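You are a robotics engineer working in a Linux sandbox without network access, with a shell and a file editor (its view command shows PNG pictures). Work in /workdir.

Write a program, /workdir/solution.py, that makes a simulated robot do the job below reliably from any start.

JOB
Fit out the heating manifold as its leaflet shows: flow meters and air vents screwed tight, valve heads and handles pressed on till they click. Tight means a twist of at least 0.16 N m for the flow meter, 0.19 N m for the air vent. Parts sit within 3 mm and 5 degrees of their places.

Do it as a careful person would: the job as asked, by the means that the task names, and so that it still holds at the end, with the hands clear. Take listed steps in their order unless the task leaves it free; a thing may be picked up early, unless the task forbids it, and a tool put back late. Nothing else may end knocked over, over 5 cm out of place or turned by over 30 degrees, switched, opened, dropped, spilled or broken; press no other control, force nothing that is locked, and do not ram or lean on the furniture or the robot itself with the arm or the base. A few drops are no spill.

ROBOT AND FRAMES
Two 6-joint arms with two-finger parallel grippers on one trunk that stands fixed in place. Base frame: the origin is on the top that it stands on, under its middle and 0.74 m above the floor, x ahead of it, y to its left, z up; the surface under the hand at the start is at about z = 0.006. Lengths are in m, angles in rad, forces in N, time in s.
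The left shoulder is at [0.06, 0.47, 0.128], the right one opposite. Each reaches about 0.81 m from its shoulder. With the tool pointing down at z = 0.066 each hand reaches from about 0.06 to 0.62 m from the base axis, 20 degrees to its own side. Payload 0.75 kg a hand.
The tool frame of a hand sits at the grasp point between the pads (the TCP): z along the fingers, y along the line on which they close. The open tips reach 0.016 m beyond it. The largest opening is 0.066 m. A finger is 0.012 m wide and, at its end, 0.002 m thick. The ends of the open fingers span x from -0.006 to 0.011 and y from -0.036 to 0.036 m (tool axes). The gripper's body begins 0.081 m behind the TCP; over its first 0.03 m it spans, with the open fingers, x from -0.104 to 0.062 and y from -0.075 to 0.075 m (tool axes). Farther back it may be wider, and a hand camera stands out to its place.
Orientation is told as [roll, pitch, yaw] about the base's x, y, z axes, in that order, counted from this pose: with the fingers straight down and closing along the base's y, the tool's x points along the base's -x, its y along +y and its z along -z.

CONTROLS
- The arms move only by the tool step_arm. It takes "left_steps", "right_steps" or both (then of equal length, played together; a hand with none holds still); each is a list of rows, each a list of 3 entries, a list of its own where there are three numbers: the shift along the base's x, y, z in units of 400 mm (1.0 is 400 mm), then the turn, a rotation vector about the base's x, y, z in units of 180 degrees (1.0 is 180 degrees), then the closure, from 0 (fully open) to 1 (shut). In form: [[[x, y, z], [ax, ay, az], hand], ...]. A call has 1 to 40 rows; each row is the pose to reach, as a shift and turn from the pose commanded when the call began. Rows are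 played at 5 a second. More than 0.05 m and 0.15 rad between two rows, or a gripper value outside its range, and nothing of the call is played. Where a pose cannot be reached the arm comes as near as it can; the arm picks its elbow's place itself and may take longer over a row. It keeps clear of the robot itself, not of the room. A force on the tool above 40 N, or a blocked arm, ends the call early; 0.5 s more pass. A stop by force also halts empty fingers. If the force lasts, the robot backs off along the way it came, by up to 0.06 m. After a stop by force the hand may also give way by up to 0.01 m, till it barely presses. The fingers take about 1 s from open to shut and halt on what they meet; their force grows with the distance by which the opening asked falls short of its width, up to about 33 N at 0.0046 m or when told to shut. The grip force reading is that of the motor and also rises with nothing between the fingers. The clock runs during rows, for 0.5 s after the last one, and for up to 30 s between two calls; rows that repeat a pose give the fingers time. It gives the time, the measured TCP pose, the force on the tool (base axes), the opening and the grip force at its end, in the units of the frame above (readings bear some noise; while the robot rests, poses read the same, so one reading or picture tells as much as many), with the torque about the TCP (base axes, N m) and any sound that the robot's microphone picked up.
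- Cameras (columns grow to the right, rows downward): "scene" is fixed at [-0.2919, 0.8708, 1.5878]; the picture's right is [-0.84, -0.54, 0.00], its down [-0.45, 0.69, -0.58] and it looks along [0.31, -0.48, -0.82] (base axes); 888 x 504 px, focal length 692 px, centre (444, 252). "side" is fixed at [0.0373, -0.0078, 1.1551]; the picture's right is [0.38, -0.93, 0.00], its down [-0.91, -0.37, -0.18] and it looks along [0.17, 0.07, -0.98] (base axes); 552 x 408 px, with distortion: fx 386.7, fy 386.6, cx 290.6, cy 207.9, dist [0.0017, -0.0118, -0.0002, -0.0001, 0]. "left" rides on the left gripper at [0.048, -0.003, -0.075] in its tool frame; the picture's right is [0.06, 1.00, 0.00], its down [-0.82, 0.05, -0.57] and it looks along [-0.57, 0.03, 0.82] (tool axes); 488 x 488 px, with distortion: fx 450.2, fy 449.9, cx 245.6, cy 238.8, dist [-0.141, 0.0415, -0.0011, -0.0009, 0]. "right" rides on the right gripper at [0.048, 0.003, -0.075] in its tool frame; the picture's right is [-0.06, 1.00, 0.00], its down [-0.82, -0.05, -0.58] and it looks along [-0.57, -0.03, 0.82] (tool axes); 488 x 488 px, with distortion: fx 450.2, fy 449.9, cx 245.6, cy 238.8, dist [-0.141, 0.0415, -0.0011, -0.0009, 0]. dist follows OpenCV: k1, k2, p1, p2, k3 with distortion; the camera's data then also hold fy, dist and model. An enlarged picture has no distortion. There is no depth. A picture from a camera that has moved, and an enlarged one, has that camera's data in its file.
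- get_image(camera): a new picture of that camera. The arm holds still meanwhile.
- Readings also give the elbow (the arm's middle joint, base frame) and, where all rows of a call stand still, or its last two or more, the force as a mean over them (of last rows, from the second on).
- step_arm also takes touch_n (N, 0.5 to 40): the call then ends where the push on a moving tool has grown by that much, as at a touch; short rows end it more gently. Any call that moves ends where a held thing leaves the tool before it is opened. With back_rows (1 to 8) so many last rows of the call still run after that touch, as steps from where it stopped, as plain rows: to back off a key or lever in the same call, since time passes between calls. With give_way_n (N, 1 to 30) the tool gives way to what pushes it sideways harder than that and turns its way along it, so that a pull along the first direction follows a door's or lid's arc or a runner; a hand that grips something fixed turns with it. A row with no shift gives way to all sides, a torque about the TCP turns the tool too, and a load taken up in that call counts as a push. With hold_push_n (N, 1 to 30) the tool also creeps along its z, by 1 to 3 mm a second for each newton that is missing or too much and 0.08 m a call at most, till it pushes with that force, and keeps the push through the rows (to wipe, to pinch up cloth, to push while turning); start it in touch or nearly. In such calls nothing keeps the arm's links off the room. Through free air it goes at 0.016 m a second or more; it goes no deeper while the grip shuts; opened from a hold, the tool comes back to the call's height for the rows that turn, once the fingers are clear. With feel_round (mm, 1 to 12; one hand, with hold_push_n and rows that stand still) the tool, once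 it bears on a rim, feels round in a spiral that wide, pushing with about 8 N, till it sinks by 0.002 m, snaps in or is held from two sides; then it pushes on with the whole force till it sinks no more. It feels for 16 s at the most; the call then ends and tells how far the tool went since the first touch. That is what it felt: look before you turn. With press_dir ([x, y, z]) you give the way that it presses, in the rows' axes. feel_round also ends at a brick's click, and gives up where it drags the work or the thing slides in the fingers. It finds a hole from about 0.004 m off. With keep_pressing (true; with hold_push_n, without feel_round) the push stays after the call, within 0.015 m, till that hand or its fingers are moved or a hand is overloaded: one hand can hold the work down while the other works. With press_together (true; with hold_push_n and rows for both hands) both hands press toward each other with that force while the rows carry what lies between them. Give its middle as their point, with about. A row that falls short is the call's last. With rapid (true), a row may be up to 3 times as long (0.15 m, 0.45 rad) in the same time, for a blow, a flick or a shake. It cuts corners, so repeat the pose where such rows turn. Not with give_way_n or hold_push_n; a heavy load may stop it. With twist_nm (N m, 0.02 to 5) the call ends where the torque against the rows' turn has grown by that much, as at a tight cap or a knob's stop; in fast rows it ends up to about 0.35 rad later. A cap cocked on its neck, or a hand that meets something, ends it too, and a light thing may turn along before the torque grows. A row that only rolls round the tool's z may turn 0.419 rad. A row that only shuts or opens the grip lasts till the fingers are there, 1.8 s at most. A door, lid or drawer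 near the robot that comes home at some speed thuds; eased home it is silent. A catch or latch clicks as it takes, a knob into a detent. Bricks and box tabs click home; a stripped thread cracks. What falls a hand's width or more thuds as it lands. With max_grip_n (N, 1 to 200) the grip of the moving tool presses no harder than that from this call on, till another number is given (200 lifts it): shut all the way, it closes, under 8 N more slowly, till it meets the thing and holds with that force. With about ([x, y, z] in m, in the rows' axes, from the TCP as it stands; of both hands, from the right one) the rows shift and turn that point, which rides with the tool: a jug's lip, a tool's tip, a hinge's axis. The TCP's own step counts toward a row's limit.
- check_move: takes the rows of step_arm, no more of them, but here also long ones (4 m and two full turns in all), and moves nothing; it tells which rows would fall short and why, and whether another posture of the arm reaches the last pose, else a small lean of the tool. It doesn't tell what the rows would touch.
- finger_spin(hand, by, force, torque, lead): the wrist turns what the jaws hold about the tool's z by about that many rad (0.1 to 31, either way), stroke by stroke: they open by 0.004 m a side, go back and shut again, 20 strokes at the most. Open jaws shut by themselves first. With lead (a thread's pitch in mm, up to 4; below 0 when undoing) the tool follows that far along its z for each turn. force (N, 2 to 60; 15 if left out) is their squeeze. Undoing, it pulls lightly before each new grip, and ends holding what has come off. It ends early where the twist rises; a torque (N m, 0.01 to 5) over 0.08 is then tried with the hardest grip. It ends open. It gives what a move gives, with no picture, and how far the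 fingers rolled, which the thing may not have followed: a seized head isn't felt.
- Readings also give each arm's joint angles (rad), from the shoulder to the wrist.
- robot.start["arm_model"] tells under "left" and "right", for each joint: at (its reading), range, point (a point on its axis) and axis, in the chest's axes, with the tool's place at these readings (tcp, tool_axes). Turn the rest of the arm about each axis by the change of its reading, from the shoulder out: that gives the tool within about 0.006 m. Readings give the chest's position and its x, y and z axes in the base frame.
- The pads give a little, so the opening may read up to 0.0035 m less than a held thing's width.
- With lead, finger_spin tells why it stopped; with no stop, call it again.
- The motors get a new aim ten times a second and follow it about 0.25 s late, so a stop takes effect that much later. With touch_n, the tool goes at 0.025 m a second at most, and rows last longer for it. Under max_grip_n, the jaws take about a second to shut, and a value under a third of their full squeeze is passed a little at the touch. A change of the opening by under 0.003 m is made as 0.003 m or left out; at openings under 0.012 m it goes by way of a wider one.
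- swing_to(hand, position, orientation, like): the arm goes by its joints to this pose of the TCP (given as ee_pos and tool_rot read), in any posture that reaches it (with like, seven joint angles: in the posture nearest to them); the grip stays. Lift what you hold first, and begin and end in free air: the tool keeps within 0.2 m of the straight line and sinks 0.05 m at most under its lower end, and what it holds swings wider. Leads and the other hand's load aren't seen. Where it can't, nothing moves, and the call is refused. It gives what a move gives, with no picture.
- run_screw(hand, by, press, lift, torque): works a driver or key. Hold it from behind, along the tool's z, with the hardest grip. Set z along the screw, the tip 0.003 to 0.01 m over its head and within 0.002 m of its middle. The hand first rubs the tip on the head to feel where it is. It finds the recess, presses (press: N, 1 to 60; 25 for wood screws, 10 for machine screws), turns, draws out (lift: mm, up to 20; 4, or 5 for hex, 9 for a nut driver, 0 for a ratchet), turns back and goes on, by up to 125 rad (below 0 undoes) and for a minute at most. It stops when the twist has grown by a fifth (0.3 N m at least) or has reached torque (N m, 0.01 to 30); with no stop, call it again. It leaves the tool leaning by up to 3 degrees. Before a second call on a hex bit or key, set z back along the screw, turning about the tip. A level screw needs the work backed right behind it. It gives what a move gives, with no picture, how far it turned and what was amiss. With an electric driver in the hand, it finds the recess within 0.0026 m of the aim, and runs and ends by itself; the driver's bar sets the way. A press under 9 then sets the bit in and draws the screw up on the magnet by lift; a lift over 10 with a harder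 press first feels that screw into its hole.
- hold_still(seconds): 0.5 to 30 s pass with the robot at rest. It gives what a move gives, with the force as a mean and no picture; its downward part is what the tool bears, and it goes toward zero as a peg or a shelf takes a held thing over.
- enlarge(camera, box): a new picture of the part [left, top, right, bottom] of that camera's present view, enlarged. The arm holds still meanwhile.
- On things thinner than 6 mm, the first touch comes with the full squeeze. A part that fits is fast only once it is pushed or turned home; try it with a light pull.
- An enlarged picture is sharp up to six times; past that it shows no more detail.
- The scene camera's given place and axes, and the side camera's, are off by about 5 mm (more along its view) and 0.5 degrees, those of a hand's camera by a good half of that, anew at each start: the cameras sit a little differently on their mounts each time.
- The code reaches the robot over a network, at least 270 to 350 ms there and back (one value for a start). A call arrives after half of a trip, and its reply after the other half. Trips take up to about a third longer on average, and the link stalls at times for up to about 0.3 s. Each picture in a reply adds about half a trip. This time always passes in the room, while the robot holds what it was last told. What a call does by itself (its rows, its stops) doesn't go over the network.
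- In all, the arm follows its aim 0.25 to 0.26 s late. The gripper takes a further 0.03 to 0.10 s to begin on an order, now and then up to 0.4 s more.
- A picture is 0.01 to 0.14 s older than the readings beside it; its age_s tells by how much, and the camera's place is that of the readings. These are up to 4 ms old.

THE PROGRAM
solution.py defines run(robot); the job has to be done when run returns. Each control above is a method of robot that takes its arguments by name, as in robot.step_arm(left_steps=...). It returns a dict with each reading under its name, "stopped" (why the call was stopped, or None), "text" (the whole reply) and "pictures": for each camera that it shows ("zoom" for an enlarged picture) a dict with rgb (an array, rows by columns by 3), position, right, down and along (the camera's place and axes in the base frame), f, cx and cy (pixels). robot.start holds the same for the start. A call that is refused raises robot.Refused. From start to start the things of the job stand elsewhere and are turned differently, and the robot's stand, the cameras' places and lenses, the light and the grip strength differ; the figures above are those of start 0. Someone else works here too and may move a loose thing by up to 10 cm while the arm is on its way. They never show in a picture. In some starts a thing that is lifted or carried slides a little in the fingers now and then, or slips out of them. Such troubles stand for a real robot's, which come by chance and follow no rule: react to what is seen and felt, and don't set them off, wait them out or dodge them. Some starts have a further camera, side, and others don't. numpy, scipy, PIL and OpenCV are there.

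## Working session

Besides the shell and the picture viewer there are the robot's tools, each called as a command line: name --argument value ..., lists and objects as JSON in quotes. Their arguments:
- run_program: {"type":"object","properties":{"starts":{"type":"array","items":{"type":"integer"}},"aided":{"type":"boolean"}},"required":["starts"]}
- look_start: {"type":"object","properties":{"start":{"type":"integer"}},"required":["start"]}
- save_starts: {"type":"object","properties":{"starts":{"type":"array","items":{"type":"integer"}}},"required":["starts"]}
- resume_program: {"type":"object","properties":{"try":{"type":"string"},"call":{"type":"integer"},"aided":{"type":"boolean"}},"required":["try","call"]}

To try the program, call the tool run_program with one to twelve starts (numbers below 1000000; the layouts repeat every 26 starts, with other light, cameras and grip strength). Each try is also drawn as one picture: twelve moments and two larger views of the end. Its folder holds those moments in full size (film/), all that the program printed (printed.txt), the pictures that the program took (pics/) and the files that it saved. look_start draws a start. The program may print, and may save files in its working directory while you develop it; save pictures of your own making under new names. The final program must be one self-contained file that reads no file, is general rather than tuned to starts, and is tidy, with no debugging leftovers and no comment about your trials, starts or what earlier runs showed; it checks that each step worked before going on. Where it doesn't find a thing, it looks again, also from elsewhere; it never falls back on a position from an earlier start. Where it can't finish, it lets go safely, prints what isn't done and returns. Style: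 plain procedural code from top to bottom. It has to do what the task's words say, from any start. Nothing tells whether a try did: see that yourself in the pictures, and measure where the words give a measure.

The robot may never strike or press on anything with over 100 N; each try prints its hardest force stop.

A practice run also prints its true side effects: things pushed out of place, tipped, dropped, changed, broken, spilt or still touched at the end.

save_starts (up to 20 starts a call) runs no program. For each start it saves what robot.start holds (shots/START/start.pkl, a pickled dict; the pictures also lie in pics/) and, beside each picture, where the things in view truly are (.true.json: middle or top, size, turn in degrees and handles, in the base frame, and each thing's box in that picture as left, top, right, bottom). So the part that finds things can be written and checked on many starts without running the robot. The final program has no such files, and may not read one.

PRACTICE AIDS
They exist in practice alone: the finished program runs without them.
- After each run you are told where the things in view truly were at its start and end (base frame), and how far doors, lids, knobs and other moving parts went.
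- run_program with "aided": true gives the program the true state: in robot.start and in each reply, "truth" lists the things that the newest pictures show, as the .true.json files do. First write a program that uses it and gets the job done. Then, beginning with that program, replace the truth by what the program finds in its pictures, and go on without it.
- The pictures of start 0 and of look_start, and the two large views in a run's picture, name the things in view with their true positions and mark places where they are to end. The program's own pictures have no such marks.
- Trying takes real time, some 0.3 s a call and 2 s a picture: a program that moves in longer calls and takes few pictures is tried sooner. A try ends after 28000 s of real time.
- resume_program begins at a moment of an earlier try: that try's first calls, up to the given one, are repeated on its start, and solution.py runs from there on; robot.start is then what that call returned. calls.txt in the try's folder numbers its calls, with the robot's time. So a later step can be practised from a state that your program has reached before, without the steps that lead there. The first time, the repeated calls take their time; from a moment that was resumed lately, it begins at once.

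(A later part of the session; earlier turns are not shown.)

```bash
cd /workdir && cat src/g_calib.py src/h_parts.py
```

```text
# ---------------------------------------------------------------- finding the manifold, gauging the arms

PARK = np.array([-0.3, -0.45, 1.6, 0, 1.7, -0.3])


def wake(robot):
    S.robot, S.last, S.arms, S.views = robot, robot.start, {}, []
    S.parts, S.fitted, S.left = [], [], dict(COUNTS)  # loose parts, solids of fitted ones, how many are still loose
    for hand in HANDS:
        mount = invert(read_pose(hand, robot.start)) @ camera_pose(robot.start["pictures"][hand])
        S.arms[hand] = Record(base=np.eye(4), offsets=np.zeros(6), told_mount=mount, mount=mount, doubt=0.005,
                              closure=0.0, way=np.zeros(6), held=None, sightings=[], bench_tints=[], errors=np.zeros(18))
        guess_aim(hand)


def spot_manifold(camera):
    """The manifold's pose in the robot's frame as a fixed camera shows it, or None."""
    picture = call("get_image", camera=camera)["pictures"][camera]
    view = make_view(picture, camera_pose(picture))
    guesses = [frame(turn(yaw * Z), (x, y, 0))
               for x, y, yaw in product((0.28, 0.38), np.arange(-0.2, 0.31, 0.1), np.arange(-0.15, 0.16, 0.05))]
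    fits = []
    for _, pose in slide_outline(view, MANIFOLD, guesses, 0.07 / view.pose[2, 3], 0.01, shrink=1)[:4]:
        start = frame(turn(turn_of(pose)[2] * Z), drop_onto(view, project(view, pose[:3, 3]), 0))
        fits.append(fit_outline([view], MANIFOLD, start, [0.02, 0.02, 1e-4, 0.01, 0.01, 0.05], (3, 2, 2), 0.006))
    best = max(fits, key=lambda fit: fit.share, default=None)
    return best.pose if best and best.share > 0.5 else None


def arm_with(hand, errors):
    """Base, joint offsets and camera mount that go with a set of errors."""
    arm = S.arms[hand]
    return (invert(S.manifold) @ shift(errors[:3]) @ spin(errors[3:6], shoulder(hand)), errors[6:12],
            nudged(arm.told_mount, errors[12:], np.eye(3)))


def sight_manifold(view, span):
    """Note where the manifold truly lies in this view; gives whether it was made out."""
    start, eye, axis = np.eye(4), view.pose[:3, 3], view.pose[:3, 2]
    blockers = part_solids()
    if span:
        rolls = [spin(roll * axis, eye) for roll in np.arange(-int(span / 0.03), span / 0.03) * 0.02]
        start = (slide_outline(view, MANIFOLD, rolls, span, 0.005, blockers) or [(0, start)])[0][1]
    fit = fit_outline([view], MANIFOLD, start, [0.015] * 3 + [0.04] * 3, (10, 7, 5, 3, 2, 2), 0.004, blockers)
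    note('sight', view.hand, round(fit.share, 2), fit.count, np.round(fit.pose[:3, 3] * 1000, 1), np.round(np.degrees(turn_of(fit.pose)), 2))
    if fit.share < 0.6 or fit.count < 250:
        return False
    spread = invert(fit.sureness) * 4 + np.diag([0.0003] * 3 + [0.002] * 3) ** 2
    S.arms[view.hand].sightings.append((view.joints, invert(view.pose) @ fit.pose, np.linalg.cholesky(invert(spread)).T))
    return True


def gauge(hand):
    """Fit the arm's errors to all of its sightings of the manifold."""
    arm = S.arms[hand]
    joints, seen, weights = map(np.array, zip(*arm.sightings))
    doubt = np.array([0.02, 0.02, 0.004, 0.004, 0.004, 0.02, 0.002, 0.015, 0.015, 0.05, 0.05, 0.06] + [0.003] * 3 + [0.005] * 3)

    def misfit(scaled):
        base, offsets, mount = arm_with(hand, scaled * doubt)
        poses = base @ linkage(hand, joints + offsets)[0] @ mount @ seen
        return np.append(weights @ np.hstack([poses[:, :3, 3], turn_of(poses)])[..., None], scaled)

    result = least_squares(misfit, arm.errors / doubt, loss="soft_l1", f_scale=2)
    arm.errors = result.x * doubt
    arm.base, arm.offsets, arm.mount = arm_with(hand, arm.errors)
    return np.sqrt(np.mean(result.fun[:-18] ** 2))


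def viewpoint(hand, target, distance, heading, tilt):
    """The tool pose from which the hand's camera sees target in the free part of its picture."""
    pose = pointing(np.zeros(3), heading, tilt)
    camera = pose @ S.arms[hand].mount
    return shift(target - carry(camera, distance * unit(np.array([0, -0.1, 1])))) @ pose


def calibrate(hand):
    """Look at the manifold from many sides and fit the arm's errors; gives whether that worked."""
    arm = S.arms[hand]
    foot = carry(arm.base, shoulder(hand))
    poses = np.array([viewpoint(hand, np.array([0, y, 0.06]), distance, np.arctan2(y - foot[1], -foot[0]) + heading, tilt)
                      for y, distance, heading, tilt in product((-0.19, -0.1, 0, 0.09), (0.22, 0.3, 0.36),
                                                                np.linspace(-1.8, 1.8, 9), (-0.45, -0.1, 0.25))])
    joints = joints_for(hand, poses)
    joints = joints[reachable(joints) & (joints[:, 4] > 0.6) & (joints[:, 2] > 0.65) & (clearance(hand, joints, OPEN, obstacles(), far=0.06) > 0.055)]
    chosen = [joints[length((joints - np.median(joints, 0))).argmin()]]
    while len(chosen) < 16:
        chosen.append(joints[length((joints[:, None] - chosen) * [2, 1.5, 1.5, 1.5, 1.5, 0.7]).min(1).argmax()])
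    for batch in (chosen[:9], chosen[9:]):
        while batch and len(arm.sightings) < 9:
            nearest = int(np.argmin(np.abs(np.array(batch) - joints_now(hand)).max(1))) if arm.sightings else 0
            if travel(hand, batch.pop(nearest)):
                view = look(hand)
                S.views.append(view)
                if sight_manifold(view, 0.2 if len(arm.sightings) < 3 else 0.06):
                    misfit = gauge(hand)
                    note('gauge', round(misfit, 2), np.round(arm.errors[:3] * 1000, 1), np.round(np.degrees(arm.errors[3:12]), 2), np.round(arm.errors[12:15] * 1000, 1), np.round(np.degrees(arm.errors[15:]), 2))
    arm.doubt = 0.0015
    for view in S.views:
        view.pose = tool_at(view.hand, view.joints) @ S.arms[view.hand].mount
    return len(arm.sightings) >= 6


# ---------------------------------------------------------------- making out the parts

# Mean and spread of log(red / green), log(blue / green) and log(green), each against the bench's.
TINTS = {"bench": ((0, 0, -0.1), (0.05, 0.06, 0.22)), "shadow": ((0, -0.03, -0.6), (0.07, 0.1, 0.35)),
         "wood": ((0.27, -0.3, 0.1), (0.08, 0.13, 0.5)), "brass": ((0.3, -0.95, -0.1), (0.12, 0.35, 0.5)),
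         "red": ((1.1, -0.05, -0.7), (0.35, 0.15, 0.5)), "blue": ((-0.55, 0.55, -0.3), (0.25, 0.2, 0.4)),
         "white": ((0.03, 0.02, 0.5), (0.06, 0.08, 0.22)), "grey": ((0.02, 0.06, 0.25), (0.06, 0.08, 0.22)),
         "dark": ((0, 0, -0.9), (0.15, 0.2, 0.4)), "clear": ((0.05, 0.05, 0.1), (0.1, 0.1, 0.25))}
KEY_TINT = {"flow meter": "red", "air vent": "brass", "valve head": "white", "red handle": "red", "blue handle": "blue"}
LYING_HEIGHT = {"flow meter": 0.013, "air vent": 0.0165, "valve head": 0.02, "red handle": 0.008, "blue handle": 0.008}


def spot_leaflet():
    """The leaflet's pose: where its white face stands out most from what lies round it."""
    up, t = unit(LEAFLET_SLOPE), np.linspace(0.02, 0.98, 24)[:, None]
    sides = [((t - 0.5) * 0.42 * Y, up), (t * LEAFLET_SLOPE / 2 - 0.21 * Y, Y), (t * LEAFLET_SLOPE / 2 + 0.21 * Y, -Y)]
    best = np.array([0.15, 0.03, 0])
    for step, counts in ((0.008, (12, 16, 3)), (0.002, (4, 4, 4))):
        tries = best + step * np.array(list(product(*(range(-n, n + 1) for n in counts)))) * [1, 1, 4]
        poses, score = frame(about(2, tries[:, 2]), tries * [1, 1, 0]), 0
        for view, sign in product(S.views, (1, -1)):
            points = np.vstack([edge + sign * (0.002 + step / 2) * inward for edge, inward in sides])
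            pixels = project(view, points @ np.swapaxes(poses[:, :3, :3], 1, 2) + poses[:, None, :3, 3])
            white = np.where(is_free(view, pixels), sample(view.tone.min(2), pixels), np.nan)
            if sign < 0:
                score = score + np.nansum(np.clip(inside - white, -0.1, 0.1), 1)
            inside = white
        best = tries[score.argmax()]
    return poses[score.argmax()]


def weigh_tints(view):
    """Add to the view, at half size, the odds of each pixel's showing each of the parts' tints."""
    cells, eye = S.cells[S.cells[:, 2] < 0.02] * [1, 1, 0], view.pose[:3, 3]
    rgb = cv2.resize(view.rgb.astype(np.float32), None, fx=0.5, fy=0.5, interpolation=cv2.INTER_AREA) + 6
    pixels = project(view, cells)
    pixels = pixels[is_free(view, pixels) & ~hidden(fixtures(), eye, cells)]
    samples = S.arms[view.hand].bench_tints
    if len(pixels) > 12:
        samples.append(np.log(np.median(sample(rgb, pixels[None] / 2)[0], 0)))
    bench = np.median(samples, 0) if samples else np.log([125, 123, 115])
    bench += samples[-1][1] - bench[1] if len(pixels) > 12 else 0
    r, g, b = np.moveaxis(np.log(rgb) - bench, -1, 0)
    tint = np.dstack([r - g, b - g, g]).astype(np.float32)
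    chance = {name: (1 + (((tint - np.float32(mean)) / np.float32(spread)) ** 2).sum(2) / 8) ** -5.5 / np.prod(spread)
              for name, (mean, spread) in TINTS.items()}
    ground = 0.5 * chance["bench"] + 0.2 * chance["shadow"] + 0.3 * chance["wood"] + 0.1
    view.open = (view.free & ~paint(view, [corners_of(s) for s in fixtures()[2:] if s.half], 2))[::2, ::2]
    view.odds = np.array([np.clip(np.log((chance[name] + 0.1) / ground), -2, 3) * view.open for name in TINTS], np.float16)


def drawn(view, solids):
    """Sample pixels (at half size) that the solids cover, the tint meant for each, and the area each stands for."""
    eye, corners = view.pose[:3, 3], np.vstack([corners_of(s) for s in solids])
    depth = (corners.mean(0) - eye) @ view.pose[:3, 2]
    stride = max(round(0.002 * view.f / max(depth, 0.05) / 2), 1)
    extent = np.clip(project(view, corners) / 2, 0, np.array(view.open.shape[::-1]) - 1).astype(int)
    pixels = np.stack(np.meshgrid(*map(np.arange, extent.min(0), extent.max(0), (stride, stride))), -1).reshape(-1, 2)
    entries = np.array([ray_entry(s, eye, rays_through(view, 2 * pixels + 0.5)) for s in solids])
    hit = np.isfinite(entries).any(0)
    tints = np.array([list(TINTS).index(s.colour) for s in solids])[entries.argmin(0)]
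    return pixels[hit], tints[hit], (2 * stride * depth / view.f) ** 2


def likeness(view, kind, pose):
    """The odds summed over the area (cm2) where the part would show, and that area."""
    pixels, tints, area = drawn(view, placed(SHAPES[kind], pose))
    u, v = pixels.T
    return np.array([view.odds[tints, v, u].sum(dtype=float), view.open[v, u].sum()]) * area * 1e4


def ground_under(point):
    return max([0.0] + [2 * s.half for s in MANIFOLD[:2] if distance_to(s, point * [1, 1, 0]) < 0.001])


def resting_poses(kind, point):
    """The ways in which the part may rest with its middle over point."""
    low, high = np.array([(p.min(), p.max()) for p in [np.vstack([corners_of(s) for s in SHAPES[kind]])[:, 2]]])[0]
    ground, handle = ground_under(point), "handle" in kind
    near_edge = min(abs(distance_to(s, point * [1, 1, 0] + s.half * Z)) for s in MANIFOLD[:2]) < 0.03
    ways = [(np.pi / 2 + lean, LYING_HEIGHT[kind] + abs(lean) * 0.015, 24) for lean in (0, -0.35, 0.35)[:1 + 2 * near_edge]]
    ways += [(0, -low, 24 if handle else 1), (np.pi, high, 24 if handle else 1)]
    return [frame(turn(yaw * Z) @ turn(tilt * X), (*point[:2], ground + height))
            for tilt, height, count in ways for yaw in np.arange(count) * 2 * np.pi / count]


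def slide_tints(view, kind, pose, span=0.02):
    """Slide the part, keeping its height, to where the tints suit it best; gives the odds and the pose."""
    pixels, tints, area = drawn(view, placed(SHAPES[kind], pose))
    steps = np.unique(np.round(np.linspace(-1, 1, 15) * span * view.f / length(pose[:3, 3] - view.pose[:3, 3]) / 2).astype(int))
    moves = np.array(list(product(steps, steps)))
    u, v = np.moveaxis(np.clip(pixels + moves[:, None], 0, np.array(view.open.shape[::-1]) - 1), -1, 0)
    odds = view.odds[tints, v, u].sum(1, dtype=float) * area * 1e4
    middle = drop_onto(view, project(view, pose[:3, 3]) + 2 * moves[odds.argmax()], pose[2, 3])
    return odds.max(), frame(pose[:3, :3], middle)


def blobs(view, tint):
    """Where patches of this tint lie that no known part accounts for, and their areas (cm2)."""
    known = paint(view, [corners_of(s) for s in part_solids()], 5)[::2, ::2]
    odds = view.odds[list(TINTS).index(tint)]
    mask = cv2.morphologyEx(((odds > 1.5) & ~known).astype(np.uint8), cv2.MORPH_OPEN, np.ones((3, 3)))
    _, _, stats, middles = cv2.connectedComponentsWithStats(mask)
    points = drop_onto(view, 2 * middles[1:] + 0.5, 0.018)
    areas = stats[1:, 4] * (2 * (points - view.pose[:3, 3]) @ view.pose[:3, 2] / view.f) ** 2 * 1e4
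    return [(point, area) for point, area in zip(points, areas)
            if 1.2 < area < 60 and length(S.cells - point).min() < 0.03]


def views_of(point, views, most=4):
    """The views that show the point best."""
    def worth(view):
        ring = project(view, point + 0.025 * np.vstack([np.eye(3), -np.eye(3), np.zeros(3)]))
        u, v = np.clip(ring / 2, 0, np.array(view.open.shape[::-1]) - 1).astype(int).T
        return view.open[v, u].mean() ** 2 / length(point - view.pose[:3, 3])
    return [view for view in sorted(views, key=worth)[::-1][:most] if worth(view) > 0.4]


def fit_part(kind, pose, views, reaches=(6, 4, 3, 2)):
    """Fit a part's pose to the views; adds how well its tints suit them."""
    doubt = [0.006, 0.006, 0.0015, 0.04, 0.04, 0.15]
    fit = fit_outline(views, SHAPES[kind], pose, doubt, reaches, 0.002, fixtures())
    odds, area = sum(likeness(view, kind, fit.pose) for view in views)
    fit.kind, fit.odds, fit.area = kind, odds / (area + 1), area
    fit.merit = odds / len(views) * fit.share
    return fit


def identify(point, tint, views):
    """The part that best accounts for a patch of tint at point."""
    views = views_of(point, views)
    if not views:
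        return None
    fits = []
    for kind in (kind for kind in SHAPES if KEY_TINT[kind] == tint):
        poses = [slide_tints(views[0], kind, pose, 0.03)[1] for pose in resting_poses(kind, point)]
        poses.sort(key=lambda pose: -sum(likeness(view, kind, pose)[0] for view in views))
        fits += [fit_part(kind, pose, views) for pose in poses[:5]]
    best = max(fits, key=lambda fit: fit.merit)
    return fit_part(best.kind, best.pose, views)


def convincing(fit):
    return fit.odds > 0.8 and fit.share > 0.3 and fit.area > 5


def notice(views):
    """Strike off the loose parts that these new views show to be gone, and add those that they show anew."""
    for view in views:
        weigh_tints(view)
        for part in list(S.parts):
            odds, area = likeness(view, part.kind, part.pose)
            clear = not hidden(part_solids(part), view.pose[:3, 3], part.pose[None, :3, 3]).any()
            if clear and area > 6 and odds < -0.3 * area:
                note('gone', part.kind, np.round(part.pose[:3, 3] * 1000), round(odds / area, 2), round(area))
                S.parts.remove(part)
                S.views = [view]
    seeds = [(area / length(point - view.pose[:3, 3]), tint, point)
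             for view in views for tint in set(KEY_TINT.values()) for point, area in blobs(view, tint)]
    tried = []
    for _, tint, point in sorted(seeds, key=lambda seed: -seed[0]):
        if all(distance_to(s, point) > 0.012 for s in part_solids()) and all(t != tint or length(p - point) > 0.015 for t, p in tried):
            tried.append((tint, point))
            fit = identify(point, tint, S.views)
            if fit and convincing(fit) and all(length(p.pose[:3, 3] - fit.pose[:3, 3]) > 0.018 for p in S.parts):
                note('found', fit.kind, np.round(fit.pose[:3, 3] * 1000), np.round(fit.pose[:3, 2], 2), round(fit.odds, 2), round(fit.share, 2), round(fit.area))
                S.parts.append(Record(kind=fit.kind, pose=fit.pose))
```

```bash
cd /workdir && cat src/i_survey.py src/j_grips.py src/x_dev.py build.py
```

```text
# ---------------------------------------------------------------- looking over the bench

def bench_cells():
    """Points at a part's height all over the bench where a part may lie."""
    cells = np.array(list(product(np.arange(-0.34, 0.27, 0.02), np.arange(-0.44, 0.53, 0.02), [0.0])))
    cells[:, 2] = 0.018 + np.max([2 * s.half * (distance_to(s, cells) < 0.001) for s in MANIFOLD[:2]], 0)
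    return cells[np.min([distance_to(s, cells) for s in fixtures()], 0) > 0.008]


def cells_shown(pose, cells, solids):
    """Which cells a hand's camera at this pose shows well, clear of its open fingers."""
    local = (cells - pose[:3, 3]) @ pose[:3, :3]
    u, v = np.abs(local[:, 0] / local[:, 2]), local[:, 1] / local[:, 2]
    shown = ((local[:, 2] > 0.1) & (length(local) < 0.52) & (np.abs(v) < 0.47)
             & ((u < 0.2 + 0.25 * np.maximum(v, 0)) | (v < -0.36) & (u < 0.45))
             & (unit(pose[:3, 3] - cells)[:, 2] > 0.7))
    shown[shown] = ~hidden(solids, pose[:3, 3], cells[shown])
    return shown


def survey_stations(hand, cells):
    """Postures high over the bench, and the cells that each shows."""
    poses = []
    for swing_angle, reach, tilt, roll in product(np.linspace(-0.1, 1.28, 9), (0.2, 0.29, 0.38, 0.46), (-0.45, -0.1, 0.3),
                                                  (-2.8, -1.5, 0, 1.5, 2.8)):
        heading = SIDE[hand] * swing_angle
        wrist = shoulder(hand) + reach * turn(heading * Z) @ X + (0.43 - 0.3 * reach) * Z
        poses.append(pointing(wrist, heading, tilt) @ spin(roll * Z) @ shift(HAND * Z))
    joints = solve_linkage(hand, np.array(poses), 1)
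    joints = joints[reachable(joints) & (joints[:, 2] > 0.6) & (clearance(hand, joints, OPEN, obstacles()) > 0.04)]
    solids = [s for s in obstacles() if max(s.radius, s.half) > 0.02]
    return joints, np.array([cells_shown(pose, cells, solids) for pose in tool_at(hand, joints) @ S.arms[hand].mount])


def take_over(hand):
    """Only one arm works at a time: park the other."""
    return park(HANDS[hand == "left"])


def look_from(hand, joints):
    """Go there and look; gives the view, or None."""
    if not (take_over(hand) and travel(hand, joints)):
        return None
    S.views.append(look(hand))
    return S.views[-1]


def all_found():
    return all(sum(part.kind == kind for part in S.parts) >= count for kind, count in S.left.items())


def survey():
    """Look over the bench, first where it has been seen least, till all loose parts are accounted for."""
    solids = obstacles()
    seen = sum((cells_shown(view.pose, S.cells, solids) for view in S.views), np.zeros(len(S.cells)))
    for hand, least in zip(HANDS[::-1] * 3, (25, 25, 4, 4, 1, 1)):
        if all_found():
            break
        joints, shown = survey_stations(hand, S.cells)
        own = np.where(carry(S.manifold, S.cells)[:, 1] * SIDE[hand] < 0.03, 1, 0.3)
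        for _ in range(10):
            gain = shown @ (0.25 ** seen * own) / (1 + 0.1 * np.abs(joints - joints_now(hand)).max(1))
            best = gain.argmax()
            if gain[best] < least or all_found():
                break
            view = look_from(hand, joints[best])
            if view:
                notice([view])
                seen += shown[best]
            shown[best] = False


def stations_for(hand, target, distances=(0.19, 0.24), margin=0.025):
    """Postures from which the hand's camera has a clear sight of target, and its directions from there."""
    poses = np.array([viewpoint(hand, target, distance, heading, tilt)
                      for distance, heading, tilt in product(distances, np.arange(-np.pi, np.pi, np.pi / 12), (-0.6, -0.3, 0, 0.3))])
    joints = joints_for(hand, poses)
    joints = joints[reachable(joints) & (joints[:, 2] > 0.55) & (joints[:, 4] > 0.5)]
    joints = joints[clearance(hand, joints, OPEN, obstacles()) > margin]
    eyes, solids = (tool_at(hand, joints) @ S.arms[hand].mount)[:, :3, 3], fixtures()
    round_about = target + 0.018 * np.array([X, -X, Y, -Y, Z])
    sight = np.array([1 - hidden(solids, eye, round_about).mean() for eye in eyes])
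    return joints, unit(eyes - target), sight


def begin(robot):
    """Find the manifold, gauge both arms on it, and find the leaflet and the parts."""
    wake(robot)
    for hand in HANDS:
        swing(hand, PARK)
    S.manifold = spot_manifold("scene")
    S.leaflet = shift((0.09, 0.03, 0))
    for hand in HANDS:
        S.arms[hand].base = invert(S.manifold)
    for hand in HANDS:
        take_over(hand)
        calibrate(hand)
        joints, directions, sight = stations_for(hand, np.array([0.07, 0.03 - 0.2 * SIDE[hand], 0.09]), (0.25, 0.3), 0.04)
        if len(joints):
            look_from(hand, joints[(directions @ unit(np.array([-0.6, 0, 0.8]))).argmax()])
    S.leaflet = spot_leaflet()
    note('leaflet', S.leaflet[:2, 3], turn_of(S.leaflet)[2])
    S.cells = bench_cells()
    for view in S.views:
        weigh_tints(view)
    notice(S.views)
    survey()
    checkpoint('surveyed')


# ---------------------------------------------------------------- choosing grips

# For each part: its width where it is gripped from the side, and how far above its middle that is.
GRIP_WIDTH = {"flow meter": 0.0266, "air vent": 0.032, "valve head": 0.04, "red handle": 0.056, "blue handle": 0.056}
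GRIP_HEIGHT = {"flow meter": -0.002, "air vent": 0.004, "valve head": 0.006, "red handle": 0.005, "blue handle": 0.005}
PAD_X = 0.002  # the pads' middle in the tool frame
CIRCLE = np.arange(36) * np.pi / 18


def is_handle(kind):
    return kind.endswith("handle")


def opening_for(kind):
    return min(GRIP_WIDTH[kind] + 0.016, OPEN)


def grip_pose(kind, slant, flip, depth):
    """The tool in the part's frame: slanted away from its top, closing along its x, the part depth toward the tips."""
    return (shift(GRIP_HEIGHT[kind] * Z) @ spin(slant * X) @ frame(DOWN) @ spin((flip - 0.5) * np.pi * Z)
            @ shift((-PAD_X, 0, -depth)))


def turned_about_axis(kind, pose):
    """The poses in which the part looks the same."""
    if is_handle(kind):
        return pose @ frame(about(2, np.array([0, np.pi])))
    return axis_frame(pose[:3, 2], pose[:3, 3]) @ frame(about(2, CIRCLE))


def rate_paths(hand, paths, opening, solids, load=np.zeros((0, 4))):
    """For short paths of tool poses: how well the arm can follow each (below 0: not at all), and its joints."""
    merits, postures = np.full(len(paths), -1.0), np.zeros((*paths.shape[:2], 6))
    for bend in (1, -1):
        joints = joints_for(hand, paths, bend)
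        able = np.nonzero(reachable(joints).all(1) & (np.abs(np.diff(joints, axis=1)).max((1, 2)) < 0.6))[0]
        if len(able):
            joints = joints[able]
            gaps = clearance(hand, joints.reshape(-1, 6), opening, solids, load, 0.008, 0.015).reshape(len(able), -1).min(1)
            merit = (np.where(gaps > 0.002, 1 + 100 * np.minimum(gaps, 0.01), -9) - 0.04 * np.abs(joints[:, 0, 3])
                     - np.maximum(0.6 - np.abs(joints[..., 4]).min(1), 0) - np.maximum(0.7 - joints[..., 2].min(1), 0)
                     - 0.5 * np.maximum(0.25 - np.minimum(joints - JOINT_LOW, JOINT_HIGH - joints)[..., [0, 3, 5]].min((1, 2)), 0))
            better = merit > merits[able]
            merits[able[better]], postures[able[better]] = merit[better], joints[better]
    return merits, postures


def ways_to_pick(hand, kind, pose, solids, slants):
    """For each grip that can be taken on the part, the best way to take it."""
    tips, ground, styles, tools = finger_points(opening_for(kind), 4).reshape(-1, 3), ground_under(pose[:3, 3]), [], []
    for slant, flip, twin in product(slants, (0, 1), turned_about_axis(kind, pose)):
        tool = twin @ grip_pose(kind, slant, flip, 0)
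        depth = max(ground + 0.003 - carry(tool, tips)[:, 2].min(), 0) / max(-tool[2, 2], 0.01)
        if tool[2, 2] < -0.3 and depth < 0.0135 and abs(tool[2, 1]) < 0.4:
            styles.append((slant, flip, round(max(depth, 0.002) / 0.002) * 0.002))
            tools.append(tool @ shift(-styles[-1][2] * Z))
    if not tools:
        return {}
    tools = np.array(tools)
    paths = np.stack([tools @ shift(-back * Z) for back in (0.055, 0.025, 0)], 1)
    merits, postures = rate_paths(hand, paths, opening_for(kind), solids)
    merits = np.where(merits > 0, merits - 0.8 * np.abs(tools[:, 2, 1]) - 15 * np.array(styles)[:, 2], -1)
    return {styles[i]: Record(merit=merits[i], joints=postures[i], tool=tools[i]) for i in np.argsort(merits) if merits[i] > 0}


def way_to_put(hand, kind, grip, poses, solids, rise=0.045):
    """The best way to lower the part (grip: its pose in the tool frame) into one of these poses and leave it, or None."""
    tools = poses @ invert(grip)
    tools = tools[tools[:, 2, 2] < 0.05]
    if not len(tools):
        return None
    paths = np.stack([shift(rise * Z) @ tools, shift(rise / 2 * Z) @ tools, tools, tools @ shift(-0.04 * Z)], 1)
    merits, postures = rate_paths(hand, paths, opening_for(kind), solids)
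    best = merits.argmax()
    return Record(merit=merits[best], joints=postures[best], tool=tools[best]) if merits[best] > 0 else None


import pickle, os, time
np.set_printoptions(precision=4, suppress=True, linewidth=220)
LOG = open('log.txt', 'a'); NCALL = [0]; NPIC = [0]
def note(*a):
    print(f'[{NCALL[0]}]', *a, file=LOG, flush=True)
def say(*a):
    print(f'[{NCALL[0]}]', *a); note(*a)
_call = call
def call(name, **k):
    os.makedirs('states', exist_ok=True); save_state(f'states/{NCALL[0]:04d}')
    NCALL[0] += 1
    r = _call(name, **k)
    if r.get('pictures'): NPIC[0] += 1
    extra = {a: b for a, b in r.items() if a not in S.robot.start and 'joints allow' not in a and a not in ('truth', 'pictures', 'stops so far') and 'mean force' not in a and 'stopped in' not in a}
    short = {a: (len(b) if 'steps' in a else b) for a, b in k.items() if a not in ('position', 'orientation', 'like')}
    h = k.get('hand') or ('left' if 'left_steps' in k else 'right')
    st = '' if 'left_ee_pos' not in r else f"p={np.round(tool_now(h)[:3,3]*1000,1)} F={r[h+'_wrist_force']} T={r[h+'_ft_torque']} w={r[h+'_grip_width']} ff={r[h+'_finger_force']}"
    note('  >', name, short, st, 'STOPPED ' + str(r['stopped']) if r.get('stopped') else '', extra or '', f'pic {NPIC[0]}' if r.get('pictures') else '')
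    if 'truth' in r: S.truth = r['truth']
    return r
def save_state(name):
    d = {k: v for k, v in vars(S).items() if k not in ('robot', 'views', 'fixed', 'truth')}
    d['last'] = {k: x for k, x in S.last.items() if k != 'pictures'}
    pickle.dump((d, NCALL[0]), open(name + '.pkl', 'wb'))
def load_state(robot, path):
    d, NCALL[0] = pickle.load(open(path, 'rb')); vars(S).update(d); S.robot = robot; S.views = []
_hand_view = hand_view
def hand_view(hand, picture, opening):
    v = _hand_view(hand, picture, opening)
    os.makedirs('views', exist_ok=True)
    d = {k: x for k, x in vars(S).items() if k not in ('robot', 'last', 'arms', 'views', 'fixed', 'truth')}
    d['arms'] = {h: Record(**{k: x for k, x in vars(a).items() if k != 'sightings'}) for h, a in S.arms.items()}
    d['last'] = {k: x for k, x in S.last.items() if k != 'pictures'}
    pickle.dump((hand, {k: (cv2.imencode('.png', x)[1] if k == 'rgb' else x) for k, x in picture.items()}, opening, d), open(f'views/{NCALL[0]:04d}.pkl', 'wb'))
    return v
def checkpoint(name=''):
    os.makedirs('states', exist_ok=True); save_state(f'states/{NCALL[0]:04d}'); note('checkpoint', name)
"""build.py [exp]: concatenates src into solution.py; with a name, appends the dev harness and exp/NAME.py"""
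import glob,sys,re
core=''.join(open(f).read() for f in sorted(glob.glob('/workdir/src/[a-w]_*.py')))
if len(sys.argv)>1:
    out=core+open('/workdir/src/x_dev.py').read()+''.join(open(f'/workdir/exp/{n}.py').read() for n in sys.argv[1:])
else:
    out=''.join(l for l in core.splitlines(True) if not re.match(r'\s*(note|checkpoint)\(',l)).rstrip()+'\n'
open('/workdir/solution.py','w').write(out); compile(out,'solution.py','exec'); print(len(out.splitlines()),'lines')
```

```bash
cd /workdir && cat exp/common.py exp/e1.py exp/e3.py dev/lib.py dev/spy.py; ls runs | tail -30; ls runs/028_start26 runs/028_start26/spy; cat runs/028_start26/printed.txt
```

```text
def origin():
    ym=min((0,.05,.1,.2),key=lambda y:abs(S.manifold[1,3]+.005-y)); return np.array([0.345,ym-0.005,0])
def spy(point, rad=0.06, cam='scene', tag=''):
    p=S.robot.start['pictures'].get(cam) or S.fixed[cam]; v=make_view(p, invert(S.manifold)@camera_pose(p)); H,W=p['rgb'].shape[:2]
    u=project(v,np.array(point,float))-20*('dist' in p); r=rad*v.f/((point-v.pose[:3,3])@v.pose[:3,2]); a=r*W/H
    u=np.clip(u,[a,r],[W-a,H-r]); q=call('enlarge',camera=cam,box=[int(b) for b in (u[0]-a,u[1]-r,u[0]+a,u[1]+r)])['pictures']['zoom']
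    im=q['rgb'][...,::-1].copy(); im=im[:,(W-H)//2:(W+H)//2].copy(); cv2.putText(im,f'{NCALL[0]} {tag}',(4,22),0,0.8,(0,255,255),2)
    os.makedirs('spy',exist_ok=True); cv2.imwrite(f'spy/{NCALL[0]:04d}.png',im); tr(point,tag)
def tr(point,tag=''):
    if hasattr(S,'truth'):
        T=S.truth['things'] if isinstance(S.truth,dict) else S.truth
        for t in T:
            c=np.array(t['centre'])-origin()
            if length(c-point)<0.045 and t['name'] in('flow meter','air vent','valve head','valve handle'): say('truth',tag,t['name'],np.round(c*1000),t['yaw'],t['tilt'])
def show(view,solids,tag=''):
    im=cv2.resize(view.rgb[...,::-1],None,fx=1.5,fy=1.5,interpolation=cv2.INTER_CUBIC)
    for u in seen_outline(view,solids,[],0.0012)[1]: im[int((u[1]+.5)*1.5),int((u[0]+.5)*1.5)]=(0,255,0)
    e=view.free&~(cv2.erode(view.free.astype('u1'),np.ones((3,3)))>0); im[cv2.resize(e.astype('u1'),None,fx=1.5,fy=1.5,interpolation=0)>0]=(255,0,255)
    cv2.putText(im,f'{NCALL[0]} {tag}',(4,22),0,0.8,(0,255,255),2); os.makedirs('spy',exist_ok=True); cv2.imwrite(f'spy/{NCALL[0]:04d}_h.png',im)
def resume(robot,run,n):
    load_state(robot,f'/workdir/runs/{run}/states/{n:04d}.pkl')
    import json,glob; S.fixed={}
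    base=sorted(glob.glob(f"/workdir/runs/020_{run.split('_')[1]}/pics/000_s*.json"))
    for f in base:
        p={k:(np.array(v) if isinstance(v,list) else v) for k,v in json.load(open(f)).items()}; p['rgb']=cv2.imread(f[:-5]+'.png'); S.fixed[f.split('_')[-1][:-5]]=p
def nearest(kind,xy): return min((p for p in S.parts if p.kind==kind),key=lambda p:length(p.pose[:2,3]-xy))
def plan(hand,part,seat,slants=np.radians(np.arange(30,91,7.5))):
    sol=obstacles(part); picks=ways_to_pick(hand,part.kind,part.pose,sol,slants); out=[]
    for st,p in picks.items():
        w=way_to_put(hand,part.kind,invert(grip_pose(part.kind,*st)),turned_about_axis(part.kind,seat),sol)
        if w: out.append((p.merit+w.merit-0.5*abs(st[0]-0.85),st,p,w))
    o=max(out,key=lambda o:o[0]); say('plan',len(picks),len(out),np.round(o[1],3),round(o[2].merit,2),round(o[3].merit,2)); note(o[2].joints[-1],o[3].joints[2]); return o[1:]
def in_hand(hand,part,doubt=(0.003,0.001,0.003,0.02,0.1,0.02),tag=''):
    v=look(hand); sol=SHAPES[part.kind]
    f=fit_outline([v],sol,v.tool@part.grip,doubt,(14,10,7,5,3,2),0.001,axes=v.tool[:3,:3]); g=invert(v.tool)@f.pose
    say('in hand',tag,round(f.share,2),f.count,'d',np.round((g[:3,3]-part.grip[:3,3])*1000,1),np.round(np.degrees(np.cross(part.grip[:3,2],g[:3,2])),1),'at',np.round(f.pose[:3,3]*1000,1),np.round(np.degrees(f.pose[:2,2]),1)); part.grip=g
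    tr(f.pose[:3,3]); m=fit_outline([v],MANIFOLD,np.eye(4),[0.003]*3+[0.01]*3,(10,7,5,3,2),0.002,placed(sol,f.pose))
    if m.count>100: say('  manifold',round(m.share,2),m.count,np.round((carry(m.pose,f.pose[:3,3])-f.pose[:3,3])*1000,1),np.round(np.degrees(turn_of(m.pose)),1))
    show(v,placed(sol,f.pose)+placed(MANIFOLD,m.pose),tag)
def pick(hand,part,way):
    take_over(hand); set_opening(hand,opening_for(part.kind)); assert travel(hand,way.joints[0]); v=look(hand)
    f=fit_outline([v],SHAPES[part.kind],part.pose,[0.004,0.004,0.001,0.02,0.02,0.05],(14,10,7,5,3,2),0.001,fixtures()); say('pre',round(f.share,2),np.round((f.pose[:3,3]-part.pose[:3,3])*1000,1),np.round(np.degrees(turn_of(f.pose@invert(part.pose))),1)); show(v,placed(SHAPES[part.kind],f.pose))
    G=f.pose@invert(part.pose)@way.tool; part.pose=f.pose
    glide(hand,G@shift(-0.012*Z)); settle(hand,G@shift(-0.012*Z),0.0015); glide(hand,G,0.006); say('at grasp',np.round((invert(G)@tool_now(hand))[:3,3]*1000,1))
    set_opening(hand,0); part.grip=invert(tool_now(hand))@part.pose; part.grip[1,3]=0; S.parts.remove(part); S.arms[hand].held=part
    say('grip',S.last[hand+'_grip_width'],S.last[hand+'_finger_force']); glide(hand,shift(0.03*Z)@G@shift(-0.03*Z))
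def tip_report(hand,part,target,tag=''):
    P=tool_now(hand)@part.grip; say(tag,'centre-target',np.round((P[:3,3]-target)*1000,1),'tilt',np.round(np.degrees(P[:2,2]),1),'F',S.last[hand+'_wrist_force'],(S.last['stopped'] or '')[:60])
def upright(hand,part,pos):
    P=tool_now(hand)@part.grip; a=np.cross(P[:3,2],Z); R=turn(unit(a)*angle_between(P[:3,2],Z))@P[:3,:3]
    if is_handle(part.kind): R=turn(np.sign(R[1,0])*np.pi/2*Z)
    return frame(R,pos)@invert(part.grip)
def roll(h,by,lead=0.0,**o):
    a=S.arms[h].aim; n=int(abs(by)/0.4)+1
    return play(h,[a@spin(by*(i+1)/n*Z)@shift(lead*by*(i+1)/n/2/np.pi*Z) for i in range(n)],**o)
def rep(h,t):
    say(t,'q6',round(joints_now(h)[5],3),'lag',round(turn_of(invert(read_pose(h,S.last))@S.arms[h].aim)[2],3),np.round(tool_now(h)[:3,3]*1000,1),S.last[h+'_ft_torque'][2],S.last[h+'_grip_width'],(S.last['stopped'] or '')[:50],[v for k,v in S.last.items() if 'sound' in k or 'heard' in k] or '')
def tr(point,tag=''):
    if hasattr(S,'truth'):
        for t in S.truth:
            c=np.array(t['centre'])-origin()
            if length(c-point)<0.03 and t['name'] in('flow meter','air vent','valve head','valve handle'): say('  truth',tag,t['name'],np.round(c*1000),t['yaw'],t['tilt'])
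def heard():
    return [l for l in S.last['text'].split('\n') if 'click' in l or 'sound' in l or 'crack' in l or 'thud' in l or 'hear' in l]
def bring(h,m,seat,entry):
    st,p,w=plan(h,m,shift(entry*Z)@seat); pick(h,m,p); in_hand(h,m); s=seat[:3,3]
    assert travel(h,w.joints[0]); G=upright(h,m,s)
    glide(h,shift((entry+0.008)*Z)@G); in_hand(h,m,tag='hover')
    G=upright(h,m,s); settle(h,shift((entry+0.004)*Z)@G,0.0008,6,m.grip[:3,3]); tip_report(h,m,s,'above'); checkpoint()
    glide(h,shift(-0.004*Z)@G,0.003,touch_n=4); tip_report(h,m,s,'touch'); say(heard()); in_hand(h,m,tag='touch')
def leave(h,m):
    P=tool_now(h)@m.grip; set_opening(h,opening_for(m.kind)); S.arms[h].held=None; m.pose=P; S.parts.append(m)
    glide(h,tool_now(h)@shift(-0.04*Z)); show(look(h),placed(SHAPES[m.kind],P),'left'); tr(P[:3,3])
def run(robot):
    resume(robot,'020_start26',104); h='right'
    m=nearest('flow meter',(-0.107,-0.139)); port=FLOW-0.075*Y; seat=port+0.015*Z
    st,p,w=plan(h,m,shift(seat+0.0085*Z)); pick(h,m,p); in_hand(h,m)
    assert travel(h,w.joints[0]); in_hand(h,m,tag='above'); checkpoint()
    G=upright(h,m,seat)
    glide(h,shift(0.03*Z)@G); settle(h,shift(0.028*Z)@G,0.001,6,m.grip[:3,3]); in_hand(h,m,tag='pin')
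    G=upright(h,m,seat); glide(h,shift(0.013*Z)@G,0.005); settle(h,shift(0.013*Z)@G,0.0008,6,m.grip[:3,3]); tip_report(h,m,seat,'above')
    glide(h,shift(-0.002*Z)@G,0.003,touch_n=4); tip_report(h,m,seat,'touch'); in_hand(h,m,tag='touch')
    play(h,[S.arms[h].aim]*5,hold_push_n=5,press_dir=[0,0,-1]); tip_report(h,m,seat,'push'); in_hand(h,m,tag='push')
    P=tool_now(h)@m.grip; set_opening(h,0.045); S.arms[h].held=None; m.pose=P; S.parts.append(m)
    glide(h,tool_now(h)@shift(-0.04*Z)); show(look(h),placed(SHAPES[m.kind],P),'left'); tr(seat); checkpoint()
    T=np.array([pointing(port+(0.0235+0.004)*Z,a)@shift(-0*X) for a in CIRCLE]); me,q=rate_paths(h,np.stack([shift(0.06*Z)@T,T],1),0.045,obstacles(m)); k=me.argmax(); G=T[k]; say('top',me[k],q[k,1])
    assert travel(h,q[k,0]); glide(h,shift(0.03*Z)@G); settle(h,shift(0.03*Z)@G); show(look(h),placed(SHAPES[m.kind],P)+MANIFOLD); glide(h,G); settle(h,G); checkpoint()
    for i in range(3):
        r=call('finger_spin',hand=h,by=12,force=15,torque=0.25,lead=1.5); guess_aim(h); say(r['stopped'],np.round(tool_now(h)[:3,3]*1000,1)); show(look(h),MANIFOLD,'spun'); tr(seat)
    note(r['text'])
def run(robot):
    resume(robot,'020_start26',104); h='left'
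    for m,seat,entry in ((nearest('valve head',(-0.126,0.14)),shift(RETURN+0.025*Y+0.0275*Z),0.0163),(nearest('blue handle',(0,0)),shift(RETURN+STEM_Y*Y+0.017*Z)@spin(np.pi/2*Z),0.0113)):
        try: bring(h,m,seat,entry)
        except ValueError: say('no plan'); continue
        for f in (5,10,15,20,25,30):
            play(h,[S.arms[h].aim]*8,hold_push_n=f,press_dir=[0,0,-1]); tip_report(h,m,seat[:3,3],f'push {f}'); say(heard())
            if heard(): break
        in_hand(h,m,tag='pushed'); leave(h,m)
import glob,pickle,sys,os,json,time
for _f in sorted(glob.glob('/workdir/src/[a-w]_*.py')): exec(compile(open(_f).read(),_f,'exec'))
np.set_printoptions(precision=4,suppress=True,linewidth=220)
def note(*a): print(*a)
def checkpoint(*a): pass
def load_view(f,keep_arms=False):
    hand,pic,opening,d=pickle.load(open(f,'rb')); pic['rgb']=cv2.imdecode(pic['rgb'],1)
    if keep_arms: d.pop('arms')
    vars(S).update(d); return hand_view(hand,pic,opening)
def load_pic(f):
    p=json.load(open(f[:-4]+'.json'))
    for k in ('position','right','down','along','dist'):
        if k in p: p[k]=np.array(p[k],float)
    p['rgb']=cv2.imread(f)[...,::-1].copy(); return p
def canvas(view,k=1):
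    im=view.rgb[...,::-1].copy(); e=view.free&~(cv2.erode(view.free.astype('u1'),np.ones((3,3)))>0); im[e]=(255,0,255)
    return cv2.resize(im,None,fx=k,fy=k,interpolation=cv2.INTER_CUBIC)
def draw(im,view,solids,col=(0,255,0),step=0.0015,blockers=()):
    k=im.shape[0]/view.rgb.shape[0]
    for u in seen_outline(view,solids,list(blockers),step)[1]:
        im[int(round((u[1]+.5)*k-.5)),int(round((u[0]+.5)*k-.5))]=col
    return im
def sheet(ims,cols,out,h=None):
    h=h or ims[0].shape[0]; ims=[cv2.resize(i,(int(i.shape[1]*h/i.shape[0]),h),interpolation=cv2.INTER_AREA) if i.shape[0]!=h else i for i in ims]
    w=max(i.shape[1] for i in ims); ims=[np.pad(i,((0,0),(0,w-i.shape[1]),(0,0))) for i in ims]
    while len(ims)%cols: ims.append(np.zeros_like(ims[0]))
    cv2.imwrite(out,np.vstack([np.hstack(ims[i:i+cols]) for i in range(0,len(ims),cols)]))
def label(im,t): cv2.putText(im,str(t),(4,16),0,0.55,(0,0,0),3); cv2.putText(im,str(t),(4,16),0,0.55,(0,255,255),1); return im
import sys,glob; exec(open('/workdir/dev/lib.py').read())
run=glob.glob(f'/workdir/runs/{sys.argv[1]}*')[0]; a,b=(int(sys.argv[2]),int(sys.argv[3])) if len(sys.argv)>3 else (0,1e9)
fs=[f for f in sorted(glob.glob(run+'/spy/*.png')) if a<=int(os.path.basename(f)[:4])<=b]
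cols=int(sys.argv[4]) if len(sys.argv)>4 else 4
sheet([cv2.imread(f) for f in fs],cols,'/workdir/tmp/a.png',1600//cols if cols>2 else 700)
008_start1
009_start1
010_start1
011_start1
012_start1
013_start1
013_start3
014_start1
015_start1
016_start1
017_start1
018_start1
019_start28
019_start30
019_start34
019_start42
020_start26
020_start31
020_start33
020_start36
020_start37
020_start38
021_start26
022_start26
023_start26
024_start26
025_start26
026_start26
027_start26
028_start26
runs/028_start26:
calls.txt
film
film.png
log.txt
pics
printed.txt
solution.py
spy
states
views

runs/028_start26/spy:
0108_h.png
0115_h.png
0119_h.png
0123_h.png
0131_h.png
0135_h.png
[104] plan 16 16 [1.44  0.    0.002] 1.87 1.96
[108] pre 0.72 [0.5 0.1 0.8] [ 0.1 -0.1  0.3]
[111] at grasp [ 1.1  1.3 -0.2]
[112] grip 0.0382 33.5
[115] in hand  0.63 438 d [-0.6  0.3  1.7] [-0.   0.3  0. ] at [-125.2  140.4   74. ] [-38.2 -42.7]
[119] in hand hover 0.13 444 d [-1.5 -0.4  2.3] [ 0.  -1.6 -0.2] at [-43.8  22.1 128.2] [-0.2  1. ]
[120] above centre-target [-0.5 -0.4 20.7] tilt [-0.1 -0.1] F [1.7, -3.4, 2.8] 
[121] touch centre-target [-0.4 -1.4 21. ] tilt [-0.6  0.3] F [-0.4, 0.0, 0.2] stopped in row 3 (left hand): the force on the tool changed 
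[121] []
[123] in hand touch 0.12 435 d [-0.7 -0.2  0.8] [-0.   0.4  0. ] at [-45.   22.8 123. ] [-0.4 -0.1]
[123]   manifold 0.46 196 [ 1.3 -0.9 -0.2] [0.2 0.3 0. ]
[124] push 5 centre-target [ 0.8 -2.7 21.5] tilt [-1.   0.8] F [-1.7, 4.1, 7.0] 
[124] []
[125] push 10 centre-target [ 0.8 -3.6 21.3] tilt [-1.5  1.5] F [-1.4, 3.7, 10.7] 
[125] []
[126] push 15 centre-target [ 2.1 -4.9 20.3] tilt [-2.   2.6] F [-2.1, 3.6, 13.7] 
[126] []
[127] push 20 centre-target [ 4.1 -7.4 18.4] tilt [-2.9  4.1] F [-1.4, 2.0, 19.6] 
[127] []
[128] push 25 centre-target [  5.3 -11.4  14.2] tilt [-4.1  5.5] F [1.8, -3.0, 26.1] 
[128] []
[129] push 30 centre-target [  5.1 -10.9  13.1] tilt [-5.   5.6] F [-6.5, 10.9, 35.1] 
[129] []
[131] in hand pushed 0.09 440 d [ 1.1 -0.3 -0.6] [ 0.   2.2 -0.2] at [-40.5  14.5 113.5] [-3.8  3.9]
[131]   manifold 0.74 106 [-0.3  0.7 -0.5] [ 0.1 -0.1  0.2]
[135] no plan
```

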